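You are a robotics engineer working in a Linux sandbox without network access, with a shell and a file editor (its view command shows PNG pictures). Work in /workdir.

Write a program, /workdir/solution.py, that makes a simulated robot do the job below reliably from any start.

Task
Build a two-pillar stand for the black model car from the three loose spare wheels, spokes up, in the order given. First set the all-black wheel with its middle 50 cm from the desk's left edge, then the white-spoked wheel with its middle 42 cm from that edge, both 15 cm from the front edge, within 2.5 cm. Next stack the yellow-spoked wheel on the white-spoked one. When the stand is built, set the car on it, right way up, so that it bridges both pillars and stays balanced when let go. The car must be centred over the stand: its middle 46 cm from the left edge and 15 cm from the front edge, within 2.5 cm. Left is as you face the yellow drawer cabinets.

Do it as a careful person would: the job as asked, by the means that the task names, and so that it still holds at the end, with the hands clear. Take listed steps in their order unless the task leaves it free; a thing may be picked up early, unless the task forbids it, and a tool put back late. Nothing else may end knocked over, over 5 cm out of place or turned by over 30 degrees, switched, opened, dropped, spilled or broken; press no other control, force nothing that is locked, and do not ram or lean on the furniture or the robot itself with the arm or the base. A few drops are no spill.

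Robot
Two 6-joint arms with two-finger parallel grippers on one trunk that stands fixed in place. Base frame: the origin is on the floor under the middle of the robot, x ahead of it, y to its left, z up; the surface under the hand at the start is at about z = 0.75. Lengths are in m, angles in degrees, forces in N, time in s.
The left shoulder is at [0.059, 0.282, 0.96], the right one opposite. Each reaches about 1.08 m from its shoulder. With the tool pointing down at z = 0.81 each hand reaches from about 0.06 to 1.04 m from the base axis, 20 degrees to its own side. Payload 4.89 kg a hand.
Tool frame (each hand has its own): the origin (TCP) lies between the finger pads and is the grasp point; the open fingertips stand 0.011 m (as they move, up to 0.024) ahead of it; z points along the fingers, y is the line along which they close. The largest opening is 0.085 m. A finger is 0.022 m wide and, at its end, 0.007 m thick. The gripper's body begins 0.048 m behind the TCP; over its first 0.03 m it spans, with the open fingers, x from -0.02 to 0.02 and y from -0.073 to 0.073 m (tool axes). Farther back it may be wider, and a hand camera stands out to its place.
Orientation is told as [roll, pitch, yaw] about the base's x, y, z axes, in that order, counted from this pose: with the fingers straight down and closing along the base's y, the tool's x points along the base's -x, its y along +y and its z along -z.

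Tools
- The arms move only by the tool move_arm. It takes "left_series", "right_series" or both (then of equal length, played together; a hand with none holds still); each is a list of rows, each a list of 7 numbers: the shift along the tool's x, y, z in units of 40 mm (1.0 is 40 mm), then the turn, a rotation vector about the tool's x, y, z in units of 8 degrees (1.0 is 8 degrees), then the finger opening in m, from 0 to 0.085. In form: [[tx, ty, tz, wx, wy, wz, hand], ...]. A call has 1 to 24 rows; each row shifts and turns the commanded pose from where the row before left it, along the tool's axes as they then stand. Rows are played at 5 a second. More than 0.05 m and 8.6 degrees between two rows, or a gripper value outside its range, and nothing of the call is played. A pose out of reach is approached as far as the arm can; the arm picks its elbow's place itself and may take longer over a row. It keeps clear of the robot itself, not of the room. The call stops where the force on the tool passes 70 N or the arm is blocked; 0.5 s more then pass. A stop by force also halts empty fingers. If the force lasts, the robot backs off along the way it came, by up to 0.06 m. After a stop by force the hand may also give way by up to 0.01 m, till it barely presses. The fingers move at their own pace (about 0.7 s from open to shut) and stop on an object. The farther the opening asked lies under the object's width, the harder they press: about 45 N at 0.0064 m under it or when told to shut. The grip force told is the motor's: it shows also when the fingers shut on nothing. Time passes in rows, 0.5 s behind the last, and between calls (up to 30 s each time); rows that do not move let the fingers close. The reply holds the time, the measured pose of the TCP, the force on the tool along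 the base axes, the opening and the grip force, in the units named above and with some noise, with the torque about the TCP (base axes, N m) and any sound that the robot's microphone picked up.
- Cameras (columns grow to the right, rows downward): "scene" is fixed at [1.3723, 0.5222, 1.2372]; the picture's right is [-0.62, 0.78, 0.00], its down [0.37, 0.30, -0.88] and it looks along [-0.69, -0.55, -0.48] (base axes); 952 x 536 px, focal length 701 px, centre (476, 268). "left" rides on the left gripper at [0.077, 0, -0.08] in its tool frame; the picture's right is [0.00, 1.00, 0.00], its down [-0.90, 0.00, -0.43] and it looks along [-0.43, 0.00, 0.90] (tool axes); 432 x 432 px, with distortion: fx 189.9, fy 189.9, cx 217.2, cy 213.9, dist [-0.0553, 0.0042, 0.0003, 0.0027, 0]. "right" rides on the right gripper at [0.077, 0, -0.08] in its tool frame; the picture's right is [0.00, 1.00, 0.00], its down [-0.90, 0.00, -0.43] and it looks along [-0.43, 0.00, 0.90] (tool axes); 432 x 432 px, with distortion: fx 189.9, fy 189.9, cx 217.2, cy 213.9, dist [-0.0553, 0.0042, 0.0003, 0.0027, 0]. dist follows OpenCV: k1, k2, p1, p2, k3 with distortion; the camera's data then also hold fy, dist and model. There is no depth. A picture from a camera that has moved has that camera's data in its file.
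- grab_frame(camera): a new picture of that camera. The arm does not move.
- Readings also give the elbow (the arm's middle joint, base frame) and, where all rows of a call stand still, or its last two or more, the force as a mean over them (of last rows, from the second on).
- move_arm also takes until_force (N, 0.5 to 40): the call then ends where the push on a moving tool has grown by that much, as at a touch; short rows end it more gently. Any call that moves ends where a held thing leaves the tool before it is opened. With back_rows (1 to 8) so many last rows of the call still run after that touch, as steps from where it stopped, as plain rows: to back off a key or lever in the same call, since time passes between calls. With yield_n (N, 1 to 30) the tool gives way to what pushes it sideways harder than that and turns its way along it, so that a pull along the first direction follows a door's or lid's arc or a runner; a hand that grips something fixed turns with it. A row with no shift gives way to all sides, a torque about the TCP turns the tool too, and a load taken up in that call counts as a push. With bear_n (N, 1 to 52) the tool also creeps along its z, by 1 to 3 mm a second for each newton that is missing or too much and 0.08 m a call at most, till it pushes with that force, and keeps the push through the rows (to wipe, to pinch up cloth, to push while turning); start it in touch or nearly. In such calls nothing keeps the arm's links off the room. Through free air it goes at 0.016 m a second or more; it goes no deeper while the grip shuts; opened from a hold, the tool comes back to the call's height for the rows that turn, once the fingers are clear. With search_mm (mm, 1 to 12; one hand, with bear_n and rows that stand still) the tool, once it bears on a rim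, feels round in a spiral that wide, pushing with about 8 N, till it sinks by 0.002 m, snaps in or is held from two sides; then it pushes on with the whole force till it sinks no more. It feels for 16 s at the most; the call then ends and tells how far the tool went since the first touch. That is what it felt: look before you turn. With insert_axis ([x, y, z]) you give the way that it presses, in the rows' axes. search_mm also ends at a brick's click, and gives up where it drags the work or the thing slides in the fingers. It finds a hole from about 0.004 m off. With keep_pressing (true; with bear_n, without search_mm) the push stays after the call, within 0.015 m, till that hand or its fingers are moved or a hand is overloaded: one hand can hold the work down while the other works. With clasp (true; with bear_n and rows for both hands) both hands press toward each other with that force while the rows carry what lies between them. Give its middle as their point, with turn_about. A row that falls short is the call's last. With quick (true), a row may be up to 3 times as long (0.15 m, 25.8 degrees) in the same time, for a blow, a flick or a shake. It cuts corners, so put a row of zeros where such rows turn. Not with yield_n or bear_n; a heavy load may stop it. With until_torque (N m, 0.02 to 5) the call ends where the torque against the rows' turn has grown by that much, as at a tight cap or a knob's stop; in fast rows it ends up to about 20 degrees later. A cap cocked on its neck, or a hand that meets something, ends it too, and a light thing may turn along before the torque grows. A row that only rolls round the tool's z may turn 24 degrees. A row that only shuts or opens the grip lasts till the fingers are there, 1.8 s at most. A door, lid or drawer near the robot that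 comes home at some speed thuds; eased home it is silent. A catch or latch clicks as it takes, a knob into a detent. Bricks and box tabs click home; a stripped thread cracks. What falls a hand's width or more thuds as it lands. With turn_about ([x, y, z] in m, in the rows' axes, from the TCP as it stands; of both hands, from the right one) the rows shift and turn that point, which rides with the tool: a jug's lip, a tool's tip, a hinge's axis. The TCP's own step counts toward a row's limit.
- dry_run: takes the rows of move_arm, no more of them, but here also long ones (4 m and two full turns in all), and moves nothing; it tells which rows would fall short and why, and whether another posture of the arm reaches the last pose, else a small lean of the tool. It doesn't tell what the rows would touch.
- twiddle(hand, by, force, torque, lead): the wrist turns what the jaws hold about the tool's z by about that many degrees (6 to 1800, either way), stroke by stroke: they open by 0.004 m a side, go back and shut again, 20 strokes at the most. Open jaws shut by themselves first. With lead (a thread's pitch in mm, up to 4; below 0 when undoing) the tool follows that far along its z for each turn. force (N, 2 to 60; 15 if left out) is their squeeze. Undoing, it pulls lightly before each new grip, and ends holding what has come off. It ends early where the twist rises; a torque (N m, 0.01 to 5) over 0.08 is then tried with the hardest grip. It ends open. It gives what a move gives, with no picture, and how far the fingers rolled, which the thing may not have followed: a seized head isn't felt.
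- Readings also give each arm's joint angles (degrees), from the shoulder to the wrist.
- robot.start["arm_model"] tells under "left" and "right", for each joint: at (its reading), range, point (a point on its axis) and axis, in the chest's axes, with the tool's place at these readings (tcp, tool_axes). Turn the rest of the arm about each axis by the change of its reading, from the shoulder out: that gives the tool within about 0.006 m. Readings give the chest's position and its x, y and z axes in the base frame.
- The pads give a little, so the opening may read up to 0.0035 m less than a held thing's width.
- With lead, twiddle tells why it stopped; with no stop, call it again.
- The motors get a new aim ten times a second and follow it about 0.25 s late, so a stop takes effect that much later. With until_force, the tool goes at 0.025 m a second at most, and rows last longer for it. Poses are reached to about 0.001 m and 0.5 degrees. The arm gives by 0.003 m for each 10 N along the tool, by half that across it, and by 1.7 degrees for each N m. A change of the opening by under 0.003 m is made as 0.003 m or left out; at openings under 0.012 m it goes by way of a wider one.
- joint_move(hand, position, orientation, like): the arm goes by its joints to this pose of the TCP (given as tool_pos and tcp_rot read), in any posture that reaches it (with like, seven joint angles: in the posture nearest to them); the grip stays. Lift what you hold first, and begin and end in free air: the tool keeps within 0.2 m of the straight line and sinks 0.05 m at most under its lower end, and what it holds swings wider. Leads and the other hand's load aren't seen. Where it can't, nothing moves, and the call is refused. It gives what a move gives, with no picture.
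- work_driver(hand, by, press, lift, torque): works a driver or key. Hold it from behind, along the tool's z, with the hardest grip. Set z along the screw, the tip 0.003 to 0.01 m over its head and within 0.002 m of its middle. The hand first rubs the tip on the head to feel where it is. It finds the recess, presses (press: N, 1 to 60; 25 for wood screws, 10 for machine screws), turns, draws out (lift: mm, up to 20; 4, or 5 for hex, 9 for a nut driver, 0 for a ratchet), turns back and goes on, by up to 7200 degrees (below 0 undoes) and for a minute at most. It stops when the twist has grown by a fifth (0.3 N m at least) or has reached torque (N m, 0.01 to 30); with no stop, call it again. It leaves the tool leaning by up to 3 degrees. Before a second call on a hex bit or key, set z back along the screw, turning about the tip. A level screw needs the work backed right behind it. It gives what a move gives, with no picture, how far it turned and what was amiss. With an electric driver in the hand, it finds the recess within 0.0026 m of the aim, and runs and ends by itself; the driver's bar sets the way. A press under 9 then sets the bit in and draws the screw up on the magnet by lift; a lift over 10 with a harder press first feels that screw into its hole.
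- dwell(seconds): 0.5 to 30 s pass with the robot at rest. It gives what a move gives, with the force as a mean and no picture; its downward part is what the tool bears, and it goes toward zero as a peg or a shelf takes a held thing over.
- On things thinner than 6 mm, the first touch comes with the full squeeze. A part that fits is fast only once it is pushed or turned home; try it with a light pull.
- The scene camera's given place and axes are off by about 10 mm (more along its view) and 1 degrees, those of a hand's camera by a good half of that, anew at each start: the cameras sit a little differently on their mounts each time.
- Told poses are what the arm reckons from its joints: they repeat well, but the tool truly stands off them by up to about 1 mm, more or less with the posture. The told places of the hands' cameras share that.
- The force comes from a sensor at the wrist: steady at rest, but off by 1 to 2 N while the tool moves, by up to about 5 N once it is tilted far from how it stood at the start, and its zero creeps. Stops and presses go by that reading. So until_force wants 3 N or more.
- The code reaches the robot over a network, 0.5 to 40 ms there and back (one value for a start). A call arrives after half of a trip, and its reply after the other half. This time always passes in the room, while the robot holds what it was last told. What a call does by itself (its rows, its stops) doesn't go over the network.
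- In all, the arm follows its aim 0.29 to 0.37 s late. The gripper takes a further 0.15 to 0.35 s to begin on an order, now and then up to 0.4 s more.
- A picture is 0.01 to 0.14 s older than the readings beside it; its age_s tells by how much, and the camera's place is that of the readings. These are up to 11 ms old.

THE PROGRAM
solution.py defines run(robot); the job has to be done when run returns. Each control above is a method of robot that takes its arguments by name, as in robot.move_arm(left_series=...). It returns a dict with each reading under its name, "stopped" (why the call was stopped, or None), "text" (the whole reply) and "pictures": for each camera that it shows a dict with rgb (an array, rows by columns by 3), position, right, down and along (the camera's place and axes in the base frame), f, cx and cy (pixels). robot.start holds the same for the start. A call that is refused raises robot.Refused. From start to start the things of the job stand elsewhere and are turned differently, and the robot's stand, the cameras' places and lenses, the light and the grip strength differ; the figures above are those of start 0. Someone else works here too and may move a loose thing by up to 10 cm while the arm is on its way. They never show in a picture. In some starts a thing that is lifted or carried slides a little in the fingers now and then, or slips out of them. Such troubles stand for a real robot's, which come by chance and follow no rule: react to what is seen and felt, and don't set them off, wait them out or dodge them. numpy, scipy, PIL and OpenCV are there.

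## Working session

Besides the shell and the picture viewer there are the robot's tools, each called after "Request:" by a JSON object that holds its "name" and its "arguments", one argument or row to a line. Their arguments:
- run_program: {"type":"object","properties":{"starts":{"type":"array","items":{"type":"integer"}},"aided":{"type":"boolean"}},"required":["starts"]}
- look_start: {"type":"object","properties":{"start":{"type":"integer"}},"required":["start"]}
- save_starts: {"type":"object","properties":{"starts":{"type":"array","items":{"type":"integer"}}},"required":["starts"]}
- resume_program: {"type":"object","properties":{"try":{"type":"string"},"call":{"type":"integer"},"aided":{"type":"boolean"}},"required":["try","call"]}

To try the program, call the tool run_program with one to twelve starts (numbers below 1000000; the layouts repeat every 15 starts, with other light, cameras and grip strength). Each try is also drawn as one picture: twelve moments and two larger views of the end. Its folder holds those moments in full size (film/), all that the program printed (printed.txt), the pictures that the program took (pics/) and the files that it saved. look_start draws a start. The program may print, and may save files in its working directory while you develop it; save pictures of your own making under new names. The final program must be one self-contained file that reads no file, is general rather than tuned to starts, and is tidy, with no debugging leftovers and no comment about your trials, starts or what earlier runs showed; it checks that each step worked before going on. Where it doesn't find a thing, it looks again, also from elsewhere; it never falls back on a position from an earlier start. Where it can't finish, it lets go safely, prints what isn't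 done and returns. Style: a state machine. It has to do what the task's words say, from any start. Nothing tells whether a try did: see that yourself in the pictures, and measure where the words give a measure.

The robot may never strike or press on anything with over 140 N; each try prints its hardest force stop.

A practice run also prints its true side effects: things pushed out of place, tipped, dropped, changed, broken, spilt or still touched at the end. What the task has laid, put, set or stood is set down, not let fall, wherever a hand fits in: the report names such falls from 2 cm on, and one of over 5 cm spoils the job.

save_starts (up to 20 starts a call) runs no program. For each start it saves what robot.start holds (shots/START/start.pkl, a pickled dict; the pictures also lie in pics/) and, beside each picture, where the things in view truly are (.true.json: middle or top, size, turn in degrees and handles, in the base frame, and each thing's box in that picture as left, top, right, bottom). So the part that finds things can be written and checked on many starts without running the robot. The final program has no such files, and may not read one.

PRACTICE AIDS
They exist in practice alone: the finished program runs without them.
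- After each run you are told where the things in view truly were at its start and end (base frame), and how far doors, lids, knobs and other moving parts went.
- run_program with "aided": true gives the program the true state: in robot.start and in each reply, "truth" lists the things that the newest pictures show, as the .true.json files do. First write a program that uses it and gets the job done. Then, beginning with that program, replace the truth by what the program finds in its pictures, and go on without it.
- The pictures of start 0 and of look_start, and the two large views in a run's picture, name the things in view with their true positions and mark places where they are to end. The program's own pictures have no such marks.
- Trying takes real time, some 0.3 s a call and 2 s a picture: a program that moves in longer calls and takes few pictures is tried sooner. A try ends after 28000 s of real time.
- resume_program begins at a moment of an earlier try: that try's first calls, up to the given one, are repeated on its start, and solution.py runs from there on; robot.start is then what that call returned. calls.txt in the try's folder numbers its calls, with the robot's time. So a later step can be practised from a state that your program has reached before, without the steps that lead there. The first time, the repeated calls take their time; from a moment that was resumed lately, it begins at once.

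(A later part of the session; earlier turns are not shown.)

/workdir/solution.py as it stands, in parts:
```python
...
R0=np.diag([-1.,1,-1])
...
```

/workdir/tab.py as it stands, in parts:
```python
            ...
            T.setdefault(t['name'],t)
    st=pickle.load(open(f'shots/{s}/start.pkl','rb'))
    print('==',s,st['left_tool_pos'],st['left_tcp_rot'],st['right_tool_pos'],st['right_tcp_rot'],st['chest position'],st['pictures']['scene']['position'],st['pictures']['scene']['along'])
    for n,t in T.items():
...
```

View /workdir/pics/close.png

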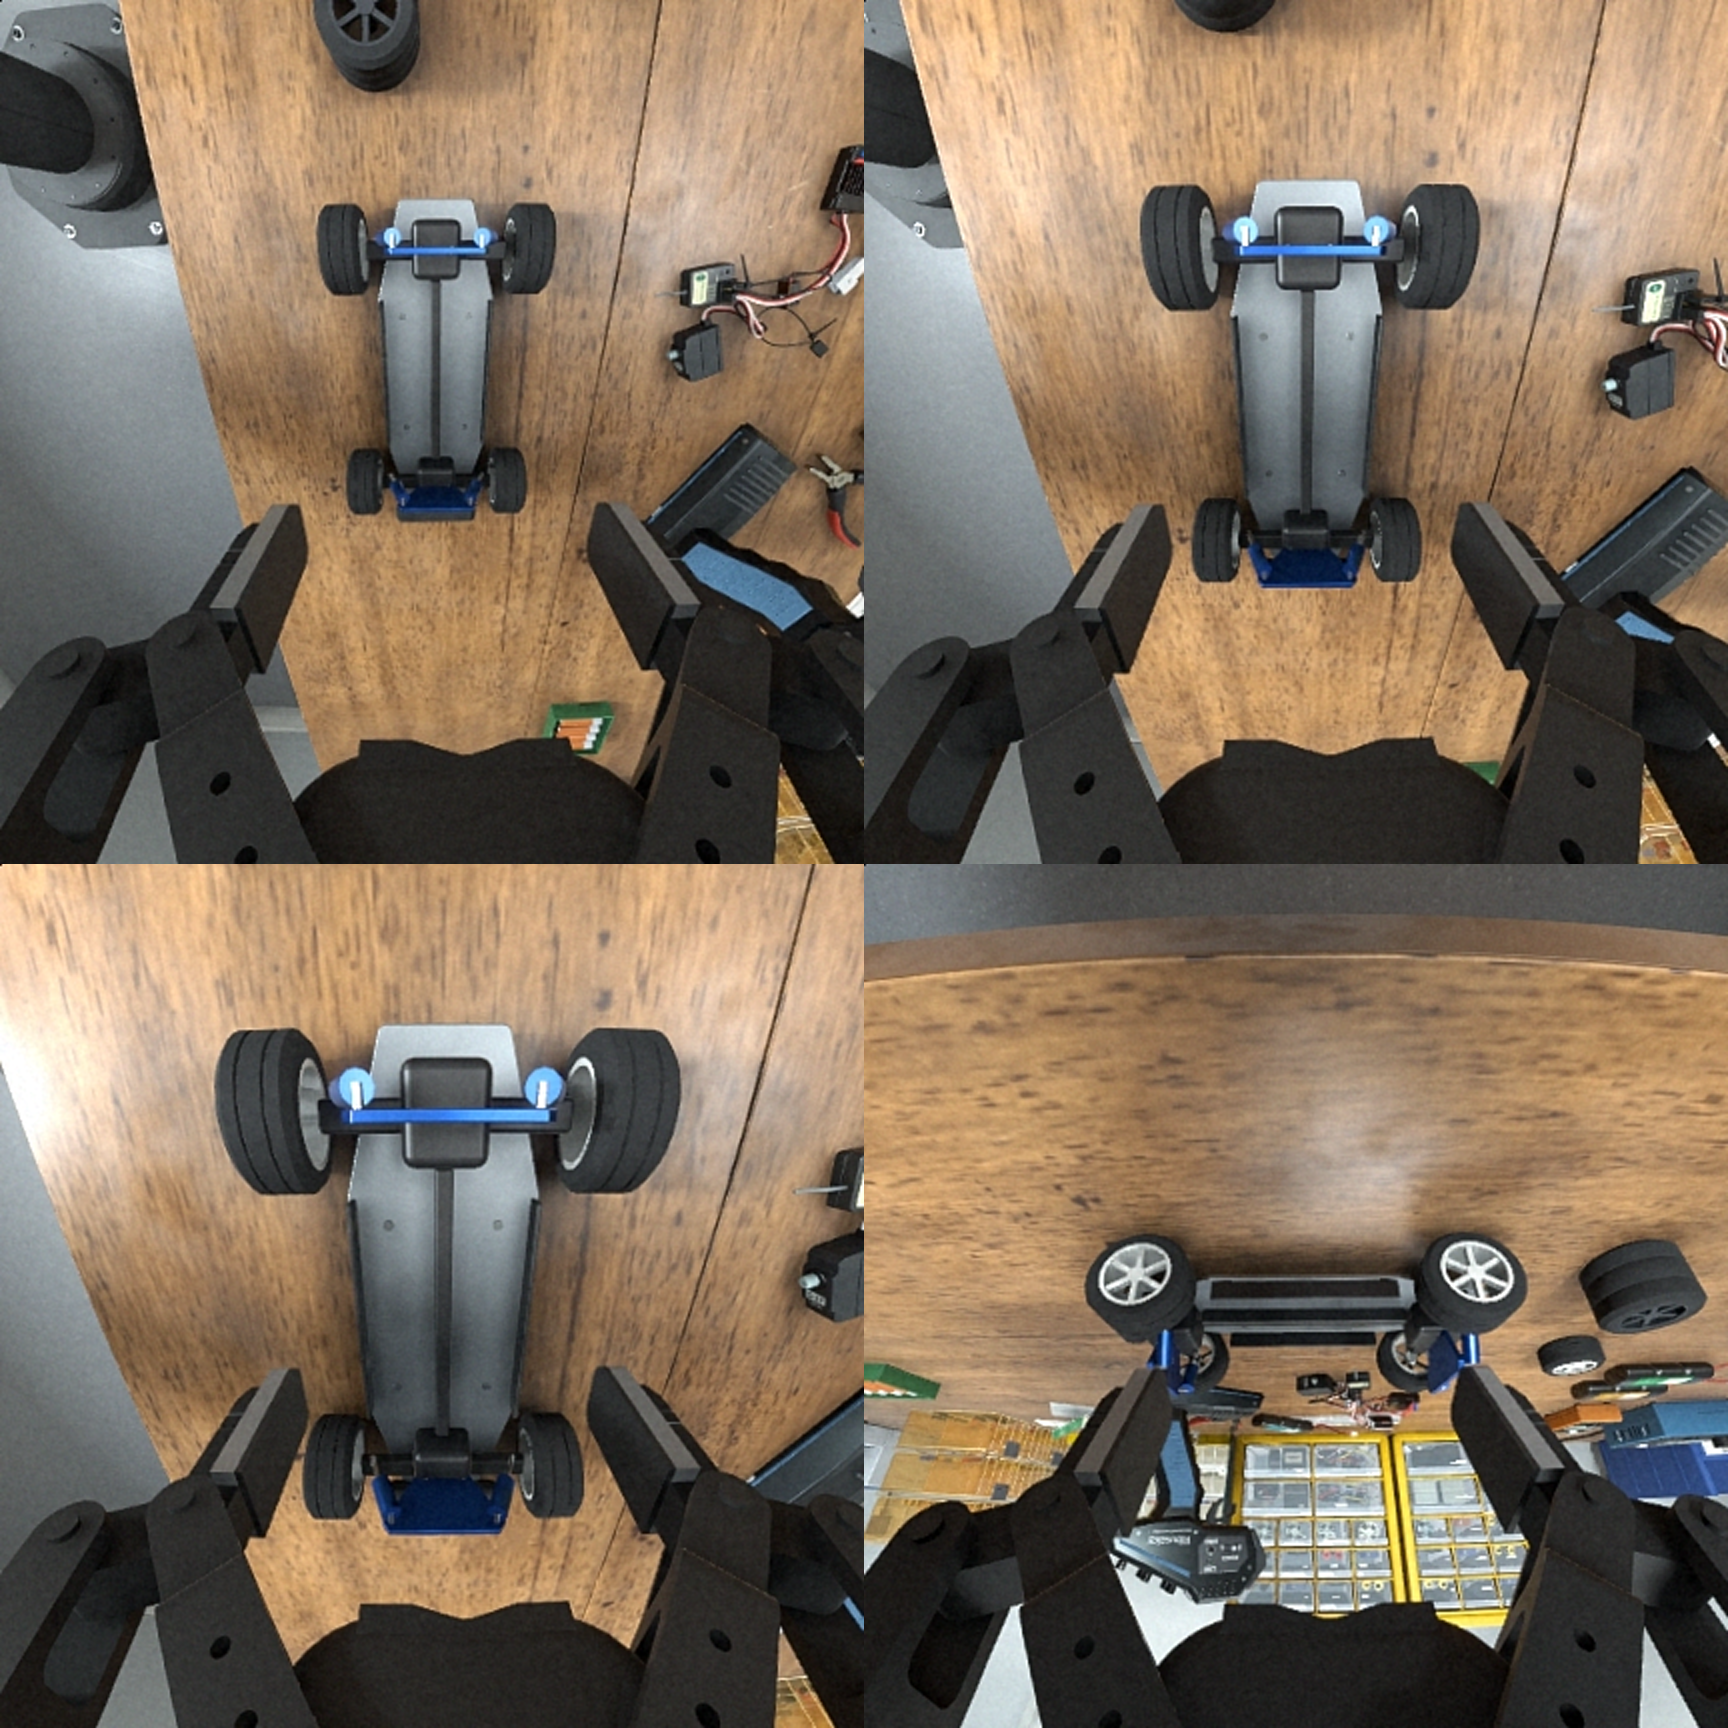

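```bash
cd /workdir; cat > vis.py <<'E'
import numpy as np, cv2, pickle, itertools
from scipy.spatial.transform import Rotation
from scipy.optimize import least_squares
from scipy import ndimage
DESK_Z=0.75
class View:
    def __init__(s,pic,mount=None):
        s.pic=pic; s.rgb=pic['rgb']; s.size=s.rgb.shape[1::-1]
        s.K=np.array([[pic['f'],0,pic['cx']],[0,pic.get('fy',pic['f']),pic['cy']],[0,0,1.]])
        s.dist=np.array(pic.get('dist',np.zeros(5)),float)
        u,_,vt=np.linalg.svd(np.column_stack([pic['right'],pic['down'],pic['along']]))
        s.R0=u@vt; s.p0=np.array(pic['position'],float)
        s.set(np.zeros(6) if mount is None else mount)
    def set(s,m):
        s.p=s.p0+s.R0@m[:3]; s.R=s.R0@Rotation.from_rotvec(m[3:6]).as_matrix()
    def project(s,P):
        c=(np.asarray(P,float)-s.p)@s.R
        z=np.maximum(c[...,2],1e-3); x=c[...,0]/z; y=c[...,1]/z
        r2=np.minimum(x*x+y*y,5.0); k1,k2,p1,p2,k3=s.dist
        g=1+r2*(k1+r2*(k2+r2*k3))
        xd=x*g+2*p1*x*y+p2*(r2+2*x*x); yd=y*g+p1*(r2+2*y*y)+2*p2*x*y
        uv=np.stack([xd*s.K[0,0]+s.K[0,2],yd*s.K[1,1]+s.K[1,2]],-1)
        uv[(r2>=5)|(c[...,2]<1e-3)]=-1e3
        return uv+OFF
    def local(s,uv):
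        n=cv2.undistortPointsIter((np.asarray(uv,float)-OFF).reshape(-1,1,2),s.K,s.dist,None,None,(3,30,1e-9)).reshape(-1,2)
        return np.column_stack([n,np.ones(len(n))])
    def hit(s,uv,z):
        d=s.local(uv)@s.R.T
        return s.p+d*((z-s.p[2])/d[:,2])[:,None]
    def ortho(s,img,x0,y0,nx,ny,res,z):
        X,Y=np.meshgrid(x0+res*np.arange(nx),y0+res*np.arange(ny),indexing='ij')
        uv=s.project(np.stack([X,Y,np.full_like(X,z)],-1)).astype(np.float32)
        return cv2.remap(img,uv[...,0],uv[...,1],cv2.INTER_LINEAR)
OFF=0.0
def wood(rgb):
    f=cv2.GaussianBlur(rgb,(0,0),1).astype(np.float32)+1
    r,g,b=f[...,0],f[...,1],f[...,2]
    return (r>60)&(r>1.12*b)&(r>1.03*g)&(g>0.5*r)&(g>0.95*b)
def matches(views,res=.0015):
    x0,y0,nx,ny=.45,-.8,400,1050
    O=[]
    for v in views:
        g=cv2.cvtColor(v.rgb,cv2.COLOR_RGB2GRAY).astype(np.float32)
        g=np.log(g+10)
        o=v.ortho(g,x0,y0,nx,ny,res,DESK_Z)
        m=v.ortho(wood(v.rgb).astype(np.float32),x0,y0,nx,ny,res,DESK_Z)>.9
        X,Y=np.meshgrid(x0+res*np.arange(nx),y0+res*np.arange(ny),indexing='ij')
        m&=np.hypot(X-v.p[0],Y-v.p[1])<1.1*(v.p[2]-DESK_Z)
        o=cv2.GaussianBlur(o,(0,0),.8)-cv2.GaussianBlur(o,(0,0),4)
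        O.append((o,m))
    H,S=12,14; out=[]
    for a,b in itertools.combinations(range(len(views)),2):
        ok=cv2.erode((O[a][1]&O[b][1]).astype(np.uint8),np.ones((2*H+5,2*H+5),np.uint8),borderValue=0)
        A=[];B=[]
        for i in range(H+S,nx-H-S,12):
            for j in range(H+S,ny-H-S,12):
                if not ok[i,j]: continue
                c=cv2.matchTemplate(O[b][0][i-H-S:i+H+S+1,j-H-S:j+H+S+1],O[a][0][i-H:i+H+1,j-H:j+H+1],cv2.TM_CCOEFF_NORMED)
                k,l=np.unravel_index(c.argmax(),c.shape)
                if c[k,l]<.55 or min(k,l)==0 or max(k,l)==2*S: continue
                dk=.5*(c[k-1,l]-c[k+1,l])/(c[k-1,l]-2*c[k,l]+c[k+1,l]); dl=.5*(c[k,l-1]-c[k,l+1])/(c[k,l-1]-2*c[k,l]+c[k,l+1])
                A.append([x0+res*i,y0+res*j,DESK_Z]);B.append([x0+res*(i+k-S+dk),y0+res*(j+l-S+dl),DESK_Z])
        if A: out.append((a,b,views[a].local(views[a].project(np.array(A))),views[b].local(views[b].project(np.array(B)))))
    return out
def calibrate(views,verbose=True):
    m=np.zeros(7)
    for it in range(2):
        M=matches(views)
        def res(m):
            for v in views: v.set(m)
            r=[]
            for a,b,A,B in M:
                P=[]
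                for v,d in ((views[a],A),(views[b],B)):
                    d=d@v.R.T; P.append(v.p[:2]+d[:,:2]*((DESK_Z+m[6]-v.p[2])/d[:,2])[:,None])
                r.append((P[0]-P[1]).ravel()/.0005)
            return np.concatenate(r+[m/np.array([.01,.01,.01,.02,.02,.02,.003])])
        s=least_squares(res,m,loss='soft_l1' if it==0 else 'cauchy',x_scale=.01); m=s.x; r=res(m)
        if verbose: print([(a,b,len(A)) for a,b,A,B in M],np.round(m[:3]*1000,2),np.round(np.degrees(m[3:6]),2),round(m[6]*1000,2),'med',np.median(abs(r))*.5)
    return m
E
cat > t1.py <<'E'
import vis,time
from vis import *
L=pickle.load(open('runs/002_start3/log.pkl','rb'))
for off in (0,-.5):
  vis.OFF=off
  for h in ('left','right'):
    V=[View(r['pictures'][c]) for c,r in L if c==h]
    t=time.time();m=calibrate(V[:4]);print(time.time()-t)
    if h=='right': m=calibrate(V)
E
python3 t1.py
```

```text
[(0, 1, 255), (0, 2, 324), (0, 3, 158), (1, 2, 273), (1, 3, 151), (2, 3, 177)] [ 1.97 -1.68 -1.27] [-0.22  0.01 -0.61] 0.31 med 0.14962587839861818
[(0, 1, 253), (0, 2, 320), (0, 3, 157), (1, 2, 275), (1, 3, 151), (2, 3, 170)] [ 1.96 -1.71 -1.28] [-0.23  0.01 -0.6 ] 0.37 med 0.1329879373277998
0.7095558643341064
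[(0, 1, 252), (0, 2, 237), (0, 3, 149), (1, 2, 195), (1, 3, 138), (2, 3, 125)] [-4.    1.41  3.47] [-0.17  0.4   0.36] 2.5 med 0.19600223184734755
[(0, 1, 250), (0, 2, 241), (0, 3, 141), (1, 2, 197), (1, 3, 134), (2, 3, 116)] [-4.03  1.32  3.53] [-0.17  0.4   0.38] 2.12 med 0.19466615866092774
0.6197867393493652
[(0, 1, 248), (0, 2, 241), (0, 3, 142), (0, 4, 207), (0, 5, 141), (0, 6, 68), (0, 7, 25), (0, 8, 98), (0, 9, 10), (1, 2, 197), (1, 3, 134), (1, 4, 136), (1, 5, 116), (1, 6, 65), (1, 7, 24), (1, 8, 66), (1, 9, 10), (2, 3, 116), (2, 4, 151), (2, 5, 124), (2, 6, 70), (2, 7, 26), (2, 8, 53), (2, 9, 7), (3, 4, 54), (3, 5, 50), (3, 6, 28), (3, 7, 10), (4, 5, 161), (4, 6, 79), (4, 7, 25), (4, 8, 93), (4, 9, 12), (5, 6, 82), (5, 7, 26), (5, 8, 60), (5, 9, 11), (6, 7, 28), (6, 8, 40), (6, 9, 8), (7, 8, 16), (7, 9, 1), (8, 9, 12)] [-3.82  0.82  3.25] [-0.21  0.37  0.25] 0.3 med 0.24674460104334717
[(0, 1, 247), (0, 2, 240), (0, 3, 142), (0, 4, 204), (0, 5, 141), (0, 6, 70), (0, 7, 23), (0, 8, 97), (0, 9, 11), (1, 2, 196), (1, 3, 136), (1, 4, 136), (1, 5, 114), (1, 6, 71), (1, 7, 23), (1, 8, 66), (1, 9, 11), (2, 3, 119), (2, 4, 147), (2, 5, 122), (2, 6, 65), (2, 7, 22), (2, 8, 52), (2, 9, 7), (3, 4, 56), (3, 5, 48), (3, 6, 27), (3, 7, 10), (4, 5, 149), (4, 6, 72), (4, 7, 20), (4, 8, 88), (4, 9, 13), (5, 6, 72), (5, 7, 21), (5, 8, 58), (5, 9, 13), (6, 7, 23), (6, 8, 37), (6, 9, 10), (7, 8, 13), (7, 9, 1), (8, 9, 13)] [-3.84  0.89  3.26] [-0.2   0.38  0.25] 0.29 med 0.22406129484775494
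[(0, 1, 253), (0, 2, 325), (0, 3, 154), (1, 2, 274), (1, 3, 149), (2, 3, 170)] [ 1.42 -1.95 -1.25] [-0.13 -0.06 -0.52] 0.33 med 0.14797197180749233
[(0, 1, 253), (0, 2, 320), (0, 3, 157), (1, 2, 275), (1, 3, 150), (2, 3, 170)] [ 1.46 -1.96 -1.25] [-0.13 -0.07 -0.52] 0.38 med 0.13256506611292185
0.5756955146789551
[(0, 1, 248), (0, 2, 239), (0, 3, 143), (1, 2, 196), (1, 3, 137), (2, 3, 125)] [-4.23  1.06  3.63] [-0.07  0.29  0.38] 2.22 med 0.17127611567135936
[(0, 1, 247), (0, 2, 241), (0, 3, 140), (1, 2, 197), (1, 3, 134), (2, 3, 116)] [-4.27  0.96  3.72] [-0.07  0.29  0.4 ] 1.9 med 0.16676102406590343
0.524512767791748
[(0, 1, 247), (0, 2, 241), (0, 3, 142), (0, 4, 206), (0, 5, 142), (0, 6, 68), (0, 7, 24), (0, 8, 97), (0, 9, 10), (1, 2, 197), (1, 3, 134), (1, 4, 137), (1, 5, 116), (1, 6, 66), (1, 7, 23), (1, 8, 67), (1, 9, 10), (2, 3, 117), (2, 4, 151), (2, 5, 124), (2, 6, 69), (2, 7, 24), (2, 8, 53), (2, 9, 7), (3, 4, 57), (3, 5, 52), (3, 6, 28), (3, 7, 9), (4, 5, 161), (4, 6, 84), (4, 7, 22), (4, 8, 92), (4, 9, 12), (5, 6, 82), (5, 7, 24), (5, 8, 60), (5, 9, 11), (6, 7, 26), (6, 8, 41), (6, 9, 8), (7, 8, 14), (7, 9, 1), (8, 9, 12)] [-4.11  0.56  3.4 ] [-0.11  0.29  0.26] 0.18 med 0.22981304048341755
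[(0, 1, 249), (0, 2, 241), (0, 3, 142), (0, 4, 204), (0, 5, 141), (0, 6, 71), (0, 7, 22), (0, 8, 96), (0, 9, 10), (1, 2, 196), (1, 3, 136), (1, 4, 136), (1, 5, 114), (1, 6, 71), (1, 7, 22), (1, 8, 65), (1, 9, 10), (2, 3, 119), (2, 4, 148), (2, 5, 121), (2, 6, 67), (2, 7, 21), (2, 8, 51), (2, 9, 6), (3, 4, 55), (3, 5, 48), (3, 6, 26), (3, 7, 9), (4, 5, 148), (4, 6, 73), (4, 7, 19), (4, 8, 88), (4, 9, 12), (5, 6, 73), (5, 7, 20), (5, 8, 58), (5, 9, 12), (6, 7, 22), (6, 8, 38), (6, 9, 9), (7, 8, 13), (7, 9, 1), (8, 9, 12)] [-4.09  0.62  3.35] [-0.1   0.29  0.25] 0.24 med 0.2081693273990881
```

```bash
cd /workdir; sed -i 's/^OFF=0.0/OFF=-0.5/' vis.py; cat > t2.py <<'E'
from vis import *
L=pickle.load(open('runs/002_start3/log.pkl','rb'))
V=[View(r['pictures'][c]) for c,r in L if c=='right']
m=calibrate(V,False)
res=.00025
ims=[]
for k,z in ((7,.761),(7,.771),(7,.805)):
    o=V[k].ortho(V[k].rgb,.731-.07,-.321-.125,560,960,res,z)[...,::-1].copy()
    o=(255*(o/255.)**.6).astype(np.uint8)
    for i in range(-7,8):
        cv2.line(o,(0,280+i*40),(8,280+i*40),(0,255,0)); cv2.putText(o,str(i*10),(10,284+i*40),0,.4,(0,255,0))
    for j in range(-12,12):
        cv2.putText(o,str(j*10),(490+j*40,20),0,.35,(0,255,0))
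        for i in range(-7,8): cv2.circle(o,(500+j*40,280+i*40),1,(0,255,0),-1)
    ims.append(o)
# side view
v=V[9]; side=[]
for x in (.731-.030,.731,.731-.059):
    Z,Y=np.meshgrid(.75+.08-res*np.arange(360),-.321-.125+res*np.arange(960),indexing='ij')
    uv=v.project(np.stack([np.full_like(Z,x),Y,Z],-1)).astype(np.float32)
    o=cv2.remap(v.rgb,uv[...,0],uv[...,1],cv2.INTER_CUBIC)[...,::-1]
    o=(255*(o/255.)**.6).astype(np.uint8)
    for j in range(-12,12):
        for i in range(0,9): cv2.circle(o,(500+j*40,320-i*40),1,(0,255,0),-1)
    for i in range(0,9): cv2.putText(o,str(i*10),(0,324-i*40),0,.4,(0,255,0))
    side.append(o)
cv2.imwrite('pics/carmodel.png',np.hstack([np.vstack([ims[0],ims[2]]),np.vstack(side+[np.zeros((40,960,3),np.uint8)])]))
E
python3 t2.py
```

```text
(no output)
```

View /workdir/pics/carmodel.png

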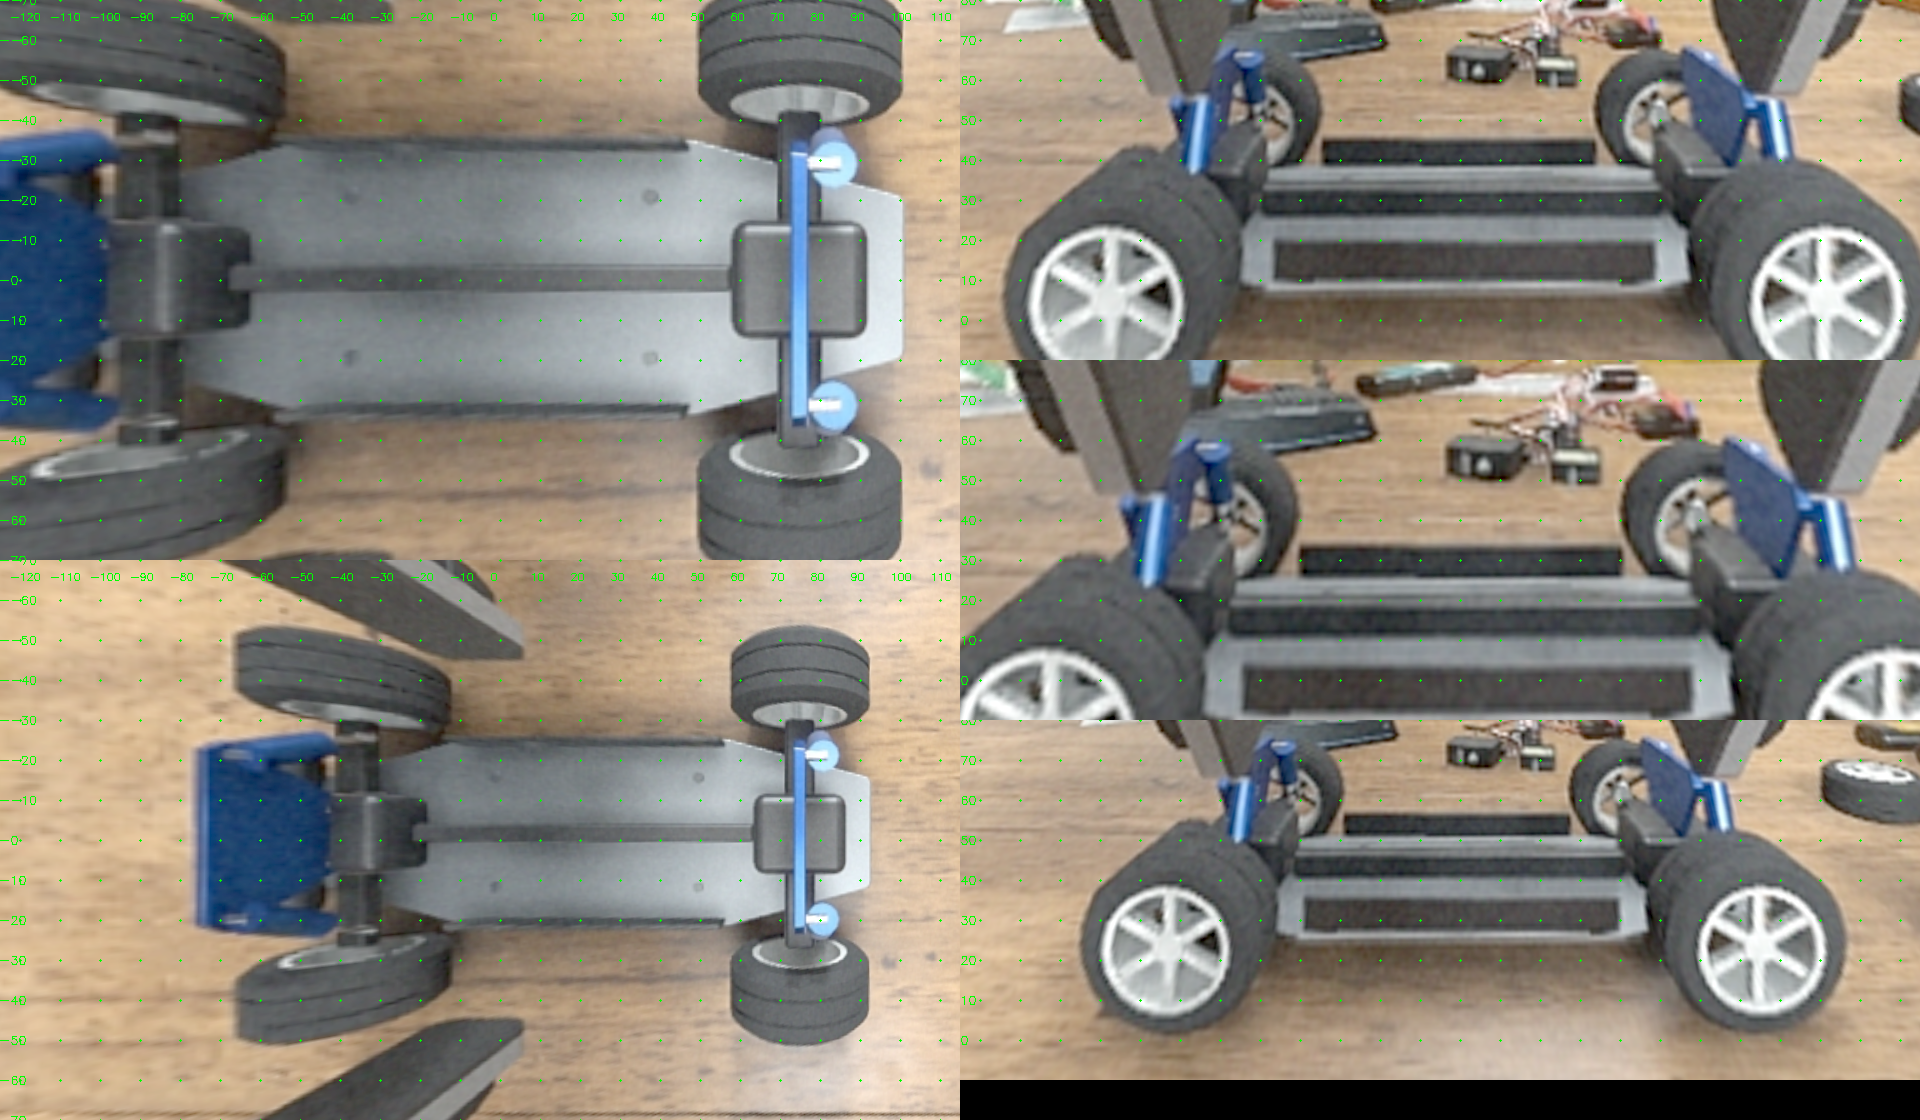

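```bash
cd /workdir; cat > t3.py <<'E'
from vis import *
ims=[]
res=.0005
for s,h,plane in ((8,'right','yz'),(3,'right','yz'),(3,'left','xz'),(10,'left','xz')):
    st=pickle.load(open(f'shots/{s}/start.pkl','rb'))
    v=View(st['pictures']['scene']); p=np.array(st[h+'_tool_pos'])
    Z,U=np.meshgrid(.20-res*np.arange(480),-.12+res*np.arange(480),indexing='ij')
    P=p+np.stack([U*(plane=='xz'),U*(plane=='yz'),Z],-1)
    uv=v.project(P).astype(np.float32)
    o=cv2.remap(v.rgb,uv[...,0],uv[...,1],cv2.INTER_CUBIC)[...,::-1]
    o=(255*(o/255.)**.6).astype(np.uint8)
    for j in range(-12,12,2):
        cv2.putText(o,str(j*10),(230+j*20,470),0,.35,(0,0,255))
        for i in range(-2,20,2): cv2.circle(o,(240+j*20,400-i*20),1,(0,255,0),-1)
    for i in range(-2,20,2): cv2.putText(o,str(i*10),(0,404-i*20),0,.4,(0,0,255))
    ims.append(o)
cv2.imwrite('pics/hand.png',np.vstack([np.hstack(ims[:2]),np.hstack(ims[2:])]))
E
python3 t3.py
```

```text
(no output)
```

View /workdir/pics/hand.png

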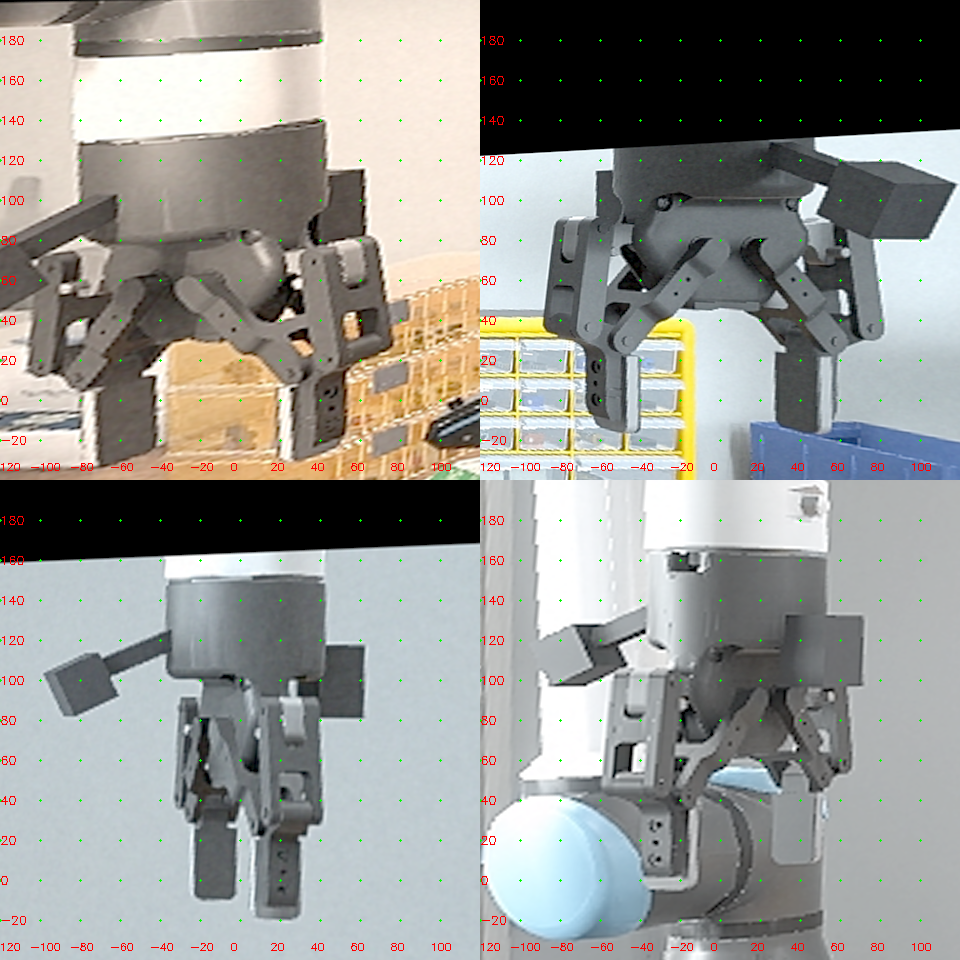

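```bash
cd /workdir; cat > solution.py <<'E'
import numpy as np, pickle
from scipy.spatial.transform import Rotation as Rot
R0=np.diag([-1.,1,-1])
def orient(yaw,lean=0):
    return Rot.from_euler('z',yaw,degrees=True).as_matrix()@Rot.from_euler('y',-lean,degrees=True).as_matrix()@R0
def tip(w): return .011+.94*(np.sqrt(.05715**2-(w/2-.005)**2)-.0431)
def slack(h,p,R):
    s=1 if h=='left' else -1
    W=np.array(p)-.2422*R[:,2]-np.array([.06,.42*s,.96])
    d=np.hypot(W[0],W[1]); a=np.arctan2(W[1],W[0])+s*np.arcsin(.134/d)
    u=np.array([np.cos(a),np.sin(a),0]); n=np.array([-u[1],u[0],0])
    ax=np.cross(R[:,2],n); ax/=np.linalg.norm(ax)
    w=W-.0998*ax
    return .817-np.hypot(w@u,w[2])
class Bot:
    def __init__(s,robot):
        s.r=robot; s.last=robot.start; s.log=[]; s.open={'left':.085,'right':.085}; s.T={}
        s.note(robot.start)
    def note(s,r):
        for t in r['truth']: s.T[t['name']]=t
    def pose(s,h):
        return np.array(s.last[h+'_tool_pos']),Rot.from_euler('xyz',s.last[h+'_tcp_rot'],degrees=True).as_matrix()@R0
    def rows(s,h,p1,R1,n):
        p,R=s.pose(h); rv=Rot.from_matrix(R.T@R1).as_rotvec(); out=[]
        for i in range(n):
            Ri=R@Rot.from_rotvec(rv*i/n).as_matrix()
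            out.append([*(Ri.T@(p1-p)/n/.04),*(np.degrees(rv)/n/8),s.open[h]])
        return [[float(v) for v in r] for r in out]
    def go(s,step=.04,kw={},**t):
        n=1
        for h,(p1,R1) in t.items():
            p,R=s.pose(h)
            n=max(n,int(np.ceil(np.linalg.norm(np.array(p1)-p)/step)),int(np.ceil(np.degrees(Rot.from_matrix(R.T@R1).magnitude())/8)))
        rows={h+'_series':s.rows(h,np.array(p1),R1,n) for h,(p1,R1) in t.items()}
        for i in range(0,n,24):
            s.last=s.r.move_arm(**{k:v[i:i+24] for k,v in rows.items()},**kw)
            if s.last['stopped']: break
        for h in t: s.say(h,np.round(t[h][0],4))
    def say(s,h,w):
        L=s.last
        print(h,w,L[h+'_tool_pos'],L[h+'_tcp_rot'],'F',L[h+'_wrist_force'],L[h+'_torque'],'w',L[h+'_width'],L[h+'_grip_force'],'elb',L[h+'_joint angles'][3],L['stopped'],L['time_s'],[k+str(L[k]) for k in L if 'sound' in k])
    def grip(s,h,w):
        s.open[h]=w; s.last=s.r.move_arm(**{h+'_series':[[0,0,0,0,0,0,w]]}); s.say(h,'grip')
    def snap(s,c,tag):
        r=s.r.grab_frame(camera=c); r['tag']=tag; r['last']=s.last; s.log.append((c,r)); s.note(r)
        print('  snap',tag,[(t['name'][:5],t['centre'],t['yaw'],t['tilt']) for t in r['truth'] if t['name'] in NAMES])
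    def at(s,n): return np.array(s.T[n]['centre'])
NAMES=['black wheel','white spoked wheel','yellow spoked wheel','model car chassis']
def transfer(b,name,goal,h,base):
    car=name==NAMES[3]; w=.067 if car else .045
    for attempt in range(4):
        for look in range(4):
            c=b.at(name)
            yaw=b.T[name]['yaw']-90 if car else (20 if h=='right' else 0)
            if car: c=c+.007*np.array([np.cos(np.radians(yaw+180)),np.sin(np.radians(yaw+180)),0])
            pyaw=-90 if car else (45 if h=='right' else 0)
            for lean in range(0,40,4):
                if car: lean=-lean
                R=orient(yaw,lean); RP=orient(pyaw,lean-4.3*car)
                z=.753+tip(w)*np.cos(np.radians(lean))+.011*abs(np.sin(np.radians(lean)))
                off=-R[:,2]*(z-.762)/-R[2,2]
                if min(slack(h,[c[0]+off[0],c[1]+off[1],z+.06],R),slack(h,[goal[0],goal[1],z+.08],RP))>.012: break
            p=np.array([c[0]+off[0],c[1]+off[1],z])
            print(name,'lean',lean)
            if look==0:
                b.open[h]=.085
                q=b.pose(h)[0]
                b.go(**{h:([*(p[:2]-.15*R[:2,2]),max(.9,q[2])],R)})
                b.go(**{h:(p-.13*R[:,2],R)}); b.snap(h,'hover '+name)
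                if np.linalg.norm(b.at(name)-c)>.01: continue
            if not car: b.open[h]=.07
            b.go(**{h:(p+[0,0,.06 if car else .045],R)}); b.snap(h,'near '+name)
            if np.linalg.norm(b.at(name)-c)<.01: break
        b.go(step=.01,kw=dict(until_force=10),**{h:(p,R)}); b.snap(h,'down '+name)
        b.grip(h,w-.012)
        b.snap(h,'gripped '+name)
        lift=.045 if name in NAMES[1:] else .02
        b.go(step=.01,**{h:(p+[0,0,lift],R)})
        b.last=b.r.dwell(seconds=1); b.say(h,'dwell')
        b.snap(h,'lifted '+name)
        if b.last[h+'_width']>w-.006:
            g=np.array([goal[0],goal[1],base+.75])+RP@R.T@(p-[c[0],c[1],.75])
            b.go(step=.025,**{h:([g[0],g[1],z+lift],RP)}); b.snap(h,'over '+name)
            if b.last[h+'_width']>w-.006 and not b.last['stopped']:
                b.go(step=.002,kw=dict(until_force=5),**{h:(g-[0,0,.004],RP)})
                b.last=b.r.dwell(seconds=1); b.say(h,'dwell')
                b.snap(h,'set '+name)
                b.grip(h,.085 if car else .065)
                b.go(step=.02,**{h:(g+[0,0,.06],RP)})
                b.go(**{h:(g+[0,0,.06]-.08*RP[:,2],RP)}); b.snap(h,'placed '+name)
                return
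        print('LOST',b.last['text'])
        b.grip(h,.085); q,R=b.pose(h); b.go(**{h:(q-.13*R[:,2],R)}); b.snap(h,'lost '+name)
def run(robot):
    b=Bot(robot)
    s=b.T['desk front strip']['top']; fx=s[0]-.135; ly=s[1]+.95
    try:
        for l,r in ((([fx+.14,.40,1.0],orient(0)),([fx+.14,-.2,1.0],orient(0))),(([fx+.18,.45,.98],orient(60)),([fx+.18,-.2,.98],orient(-60))),(([fx+.2,.3,.98],orient(-60)),([fx+.18,-.3,.98],orient(60))),(([fx+.22,.3,.97],orient(0,20)),([fx+.22,-.15,.97],orient(0,20)))):
            b.go(left=l,right=r); b.snap('left','survey'); b.snap('right','survey')
        b.go(left=([.6,.5,1.0],orient(0)))
        x=fx+.15
        transfer(b,NAMES[0],[x,ly-.5],'right',0)
        transfer(b,NAMES[1],[x,ly-.42],'right',0)
        b.go(right=([.6,-.25,1.0],orient(0)))
        transfer(b,NAMES[2],b.at(NAMES[1]),'left',.02)
        b.go(left=([.6,.5,1.0],orient(0)))
        transfer(b,NAMES[3],[x,ly-.46],'right',.028)
        b.snap('scene','end')
    finally:
        pickle.dump(b.log,open('log.pkl','wb'))
E
```

```text
(no output)
```

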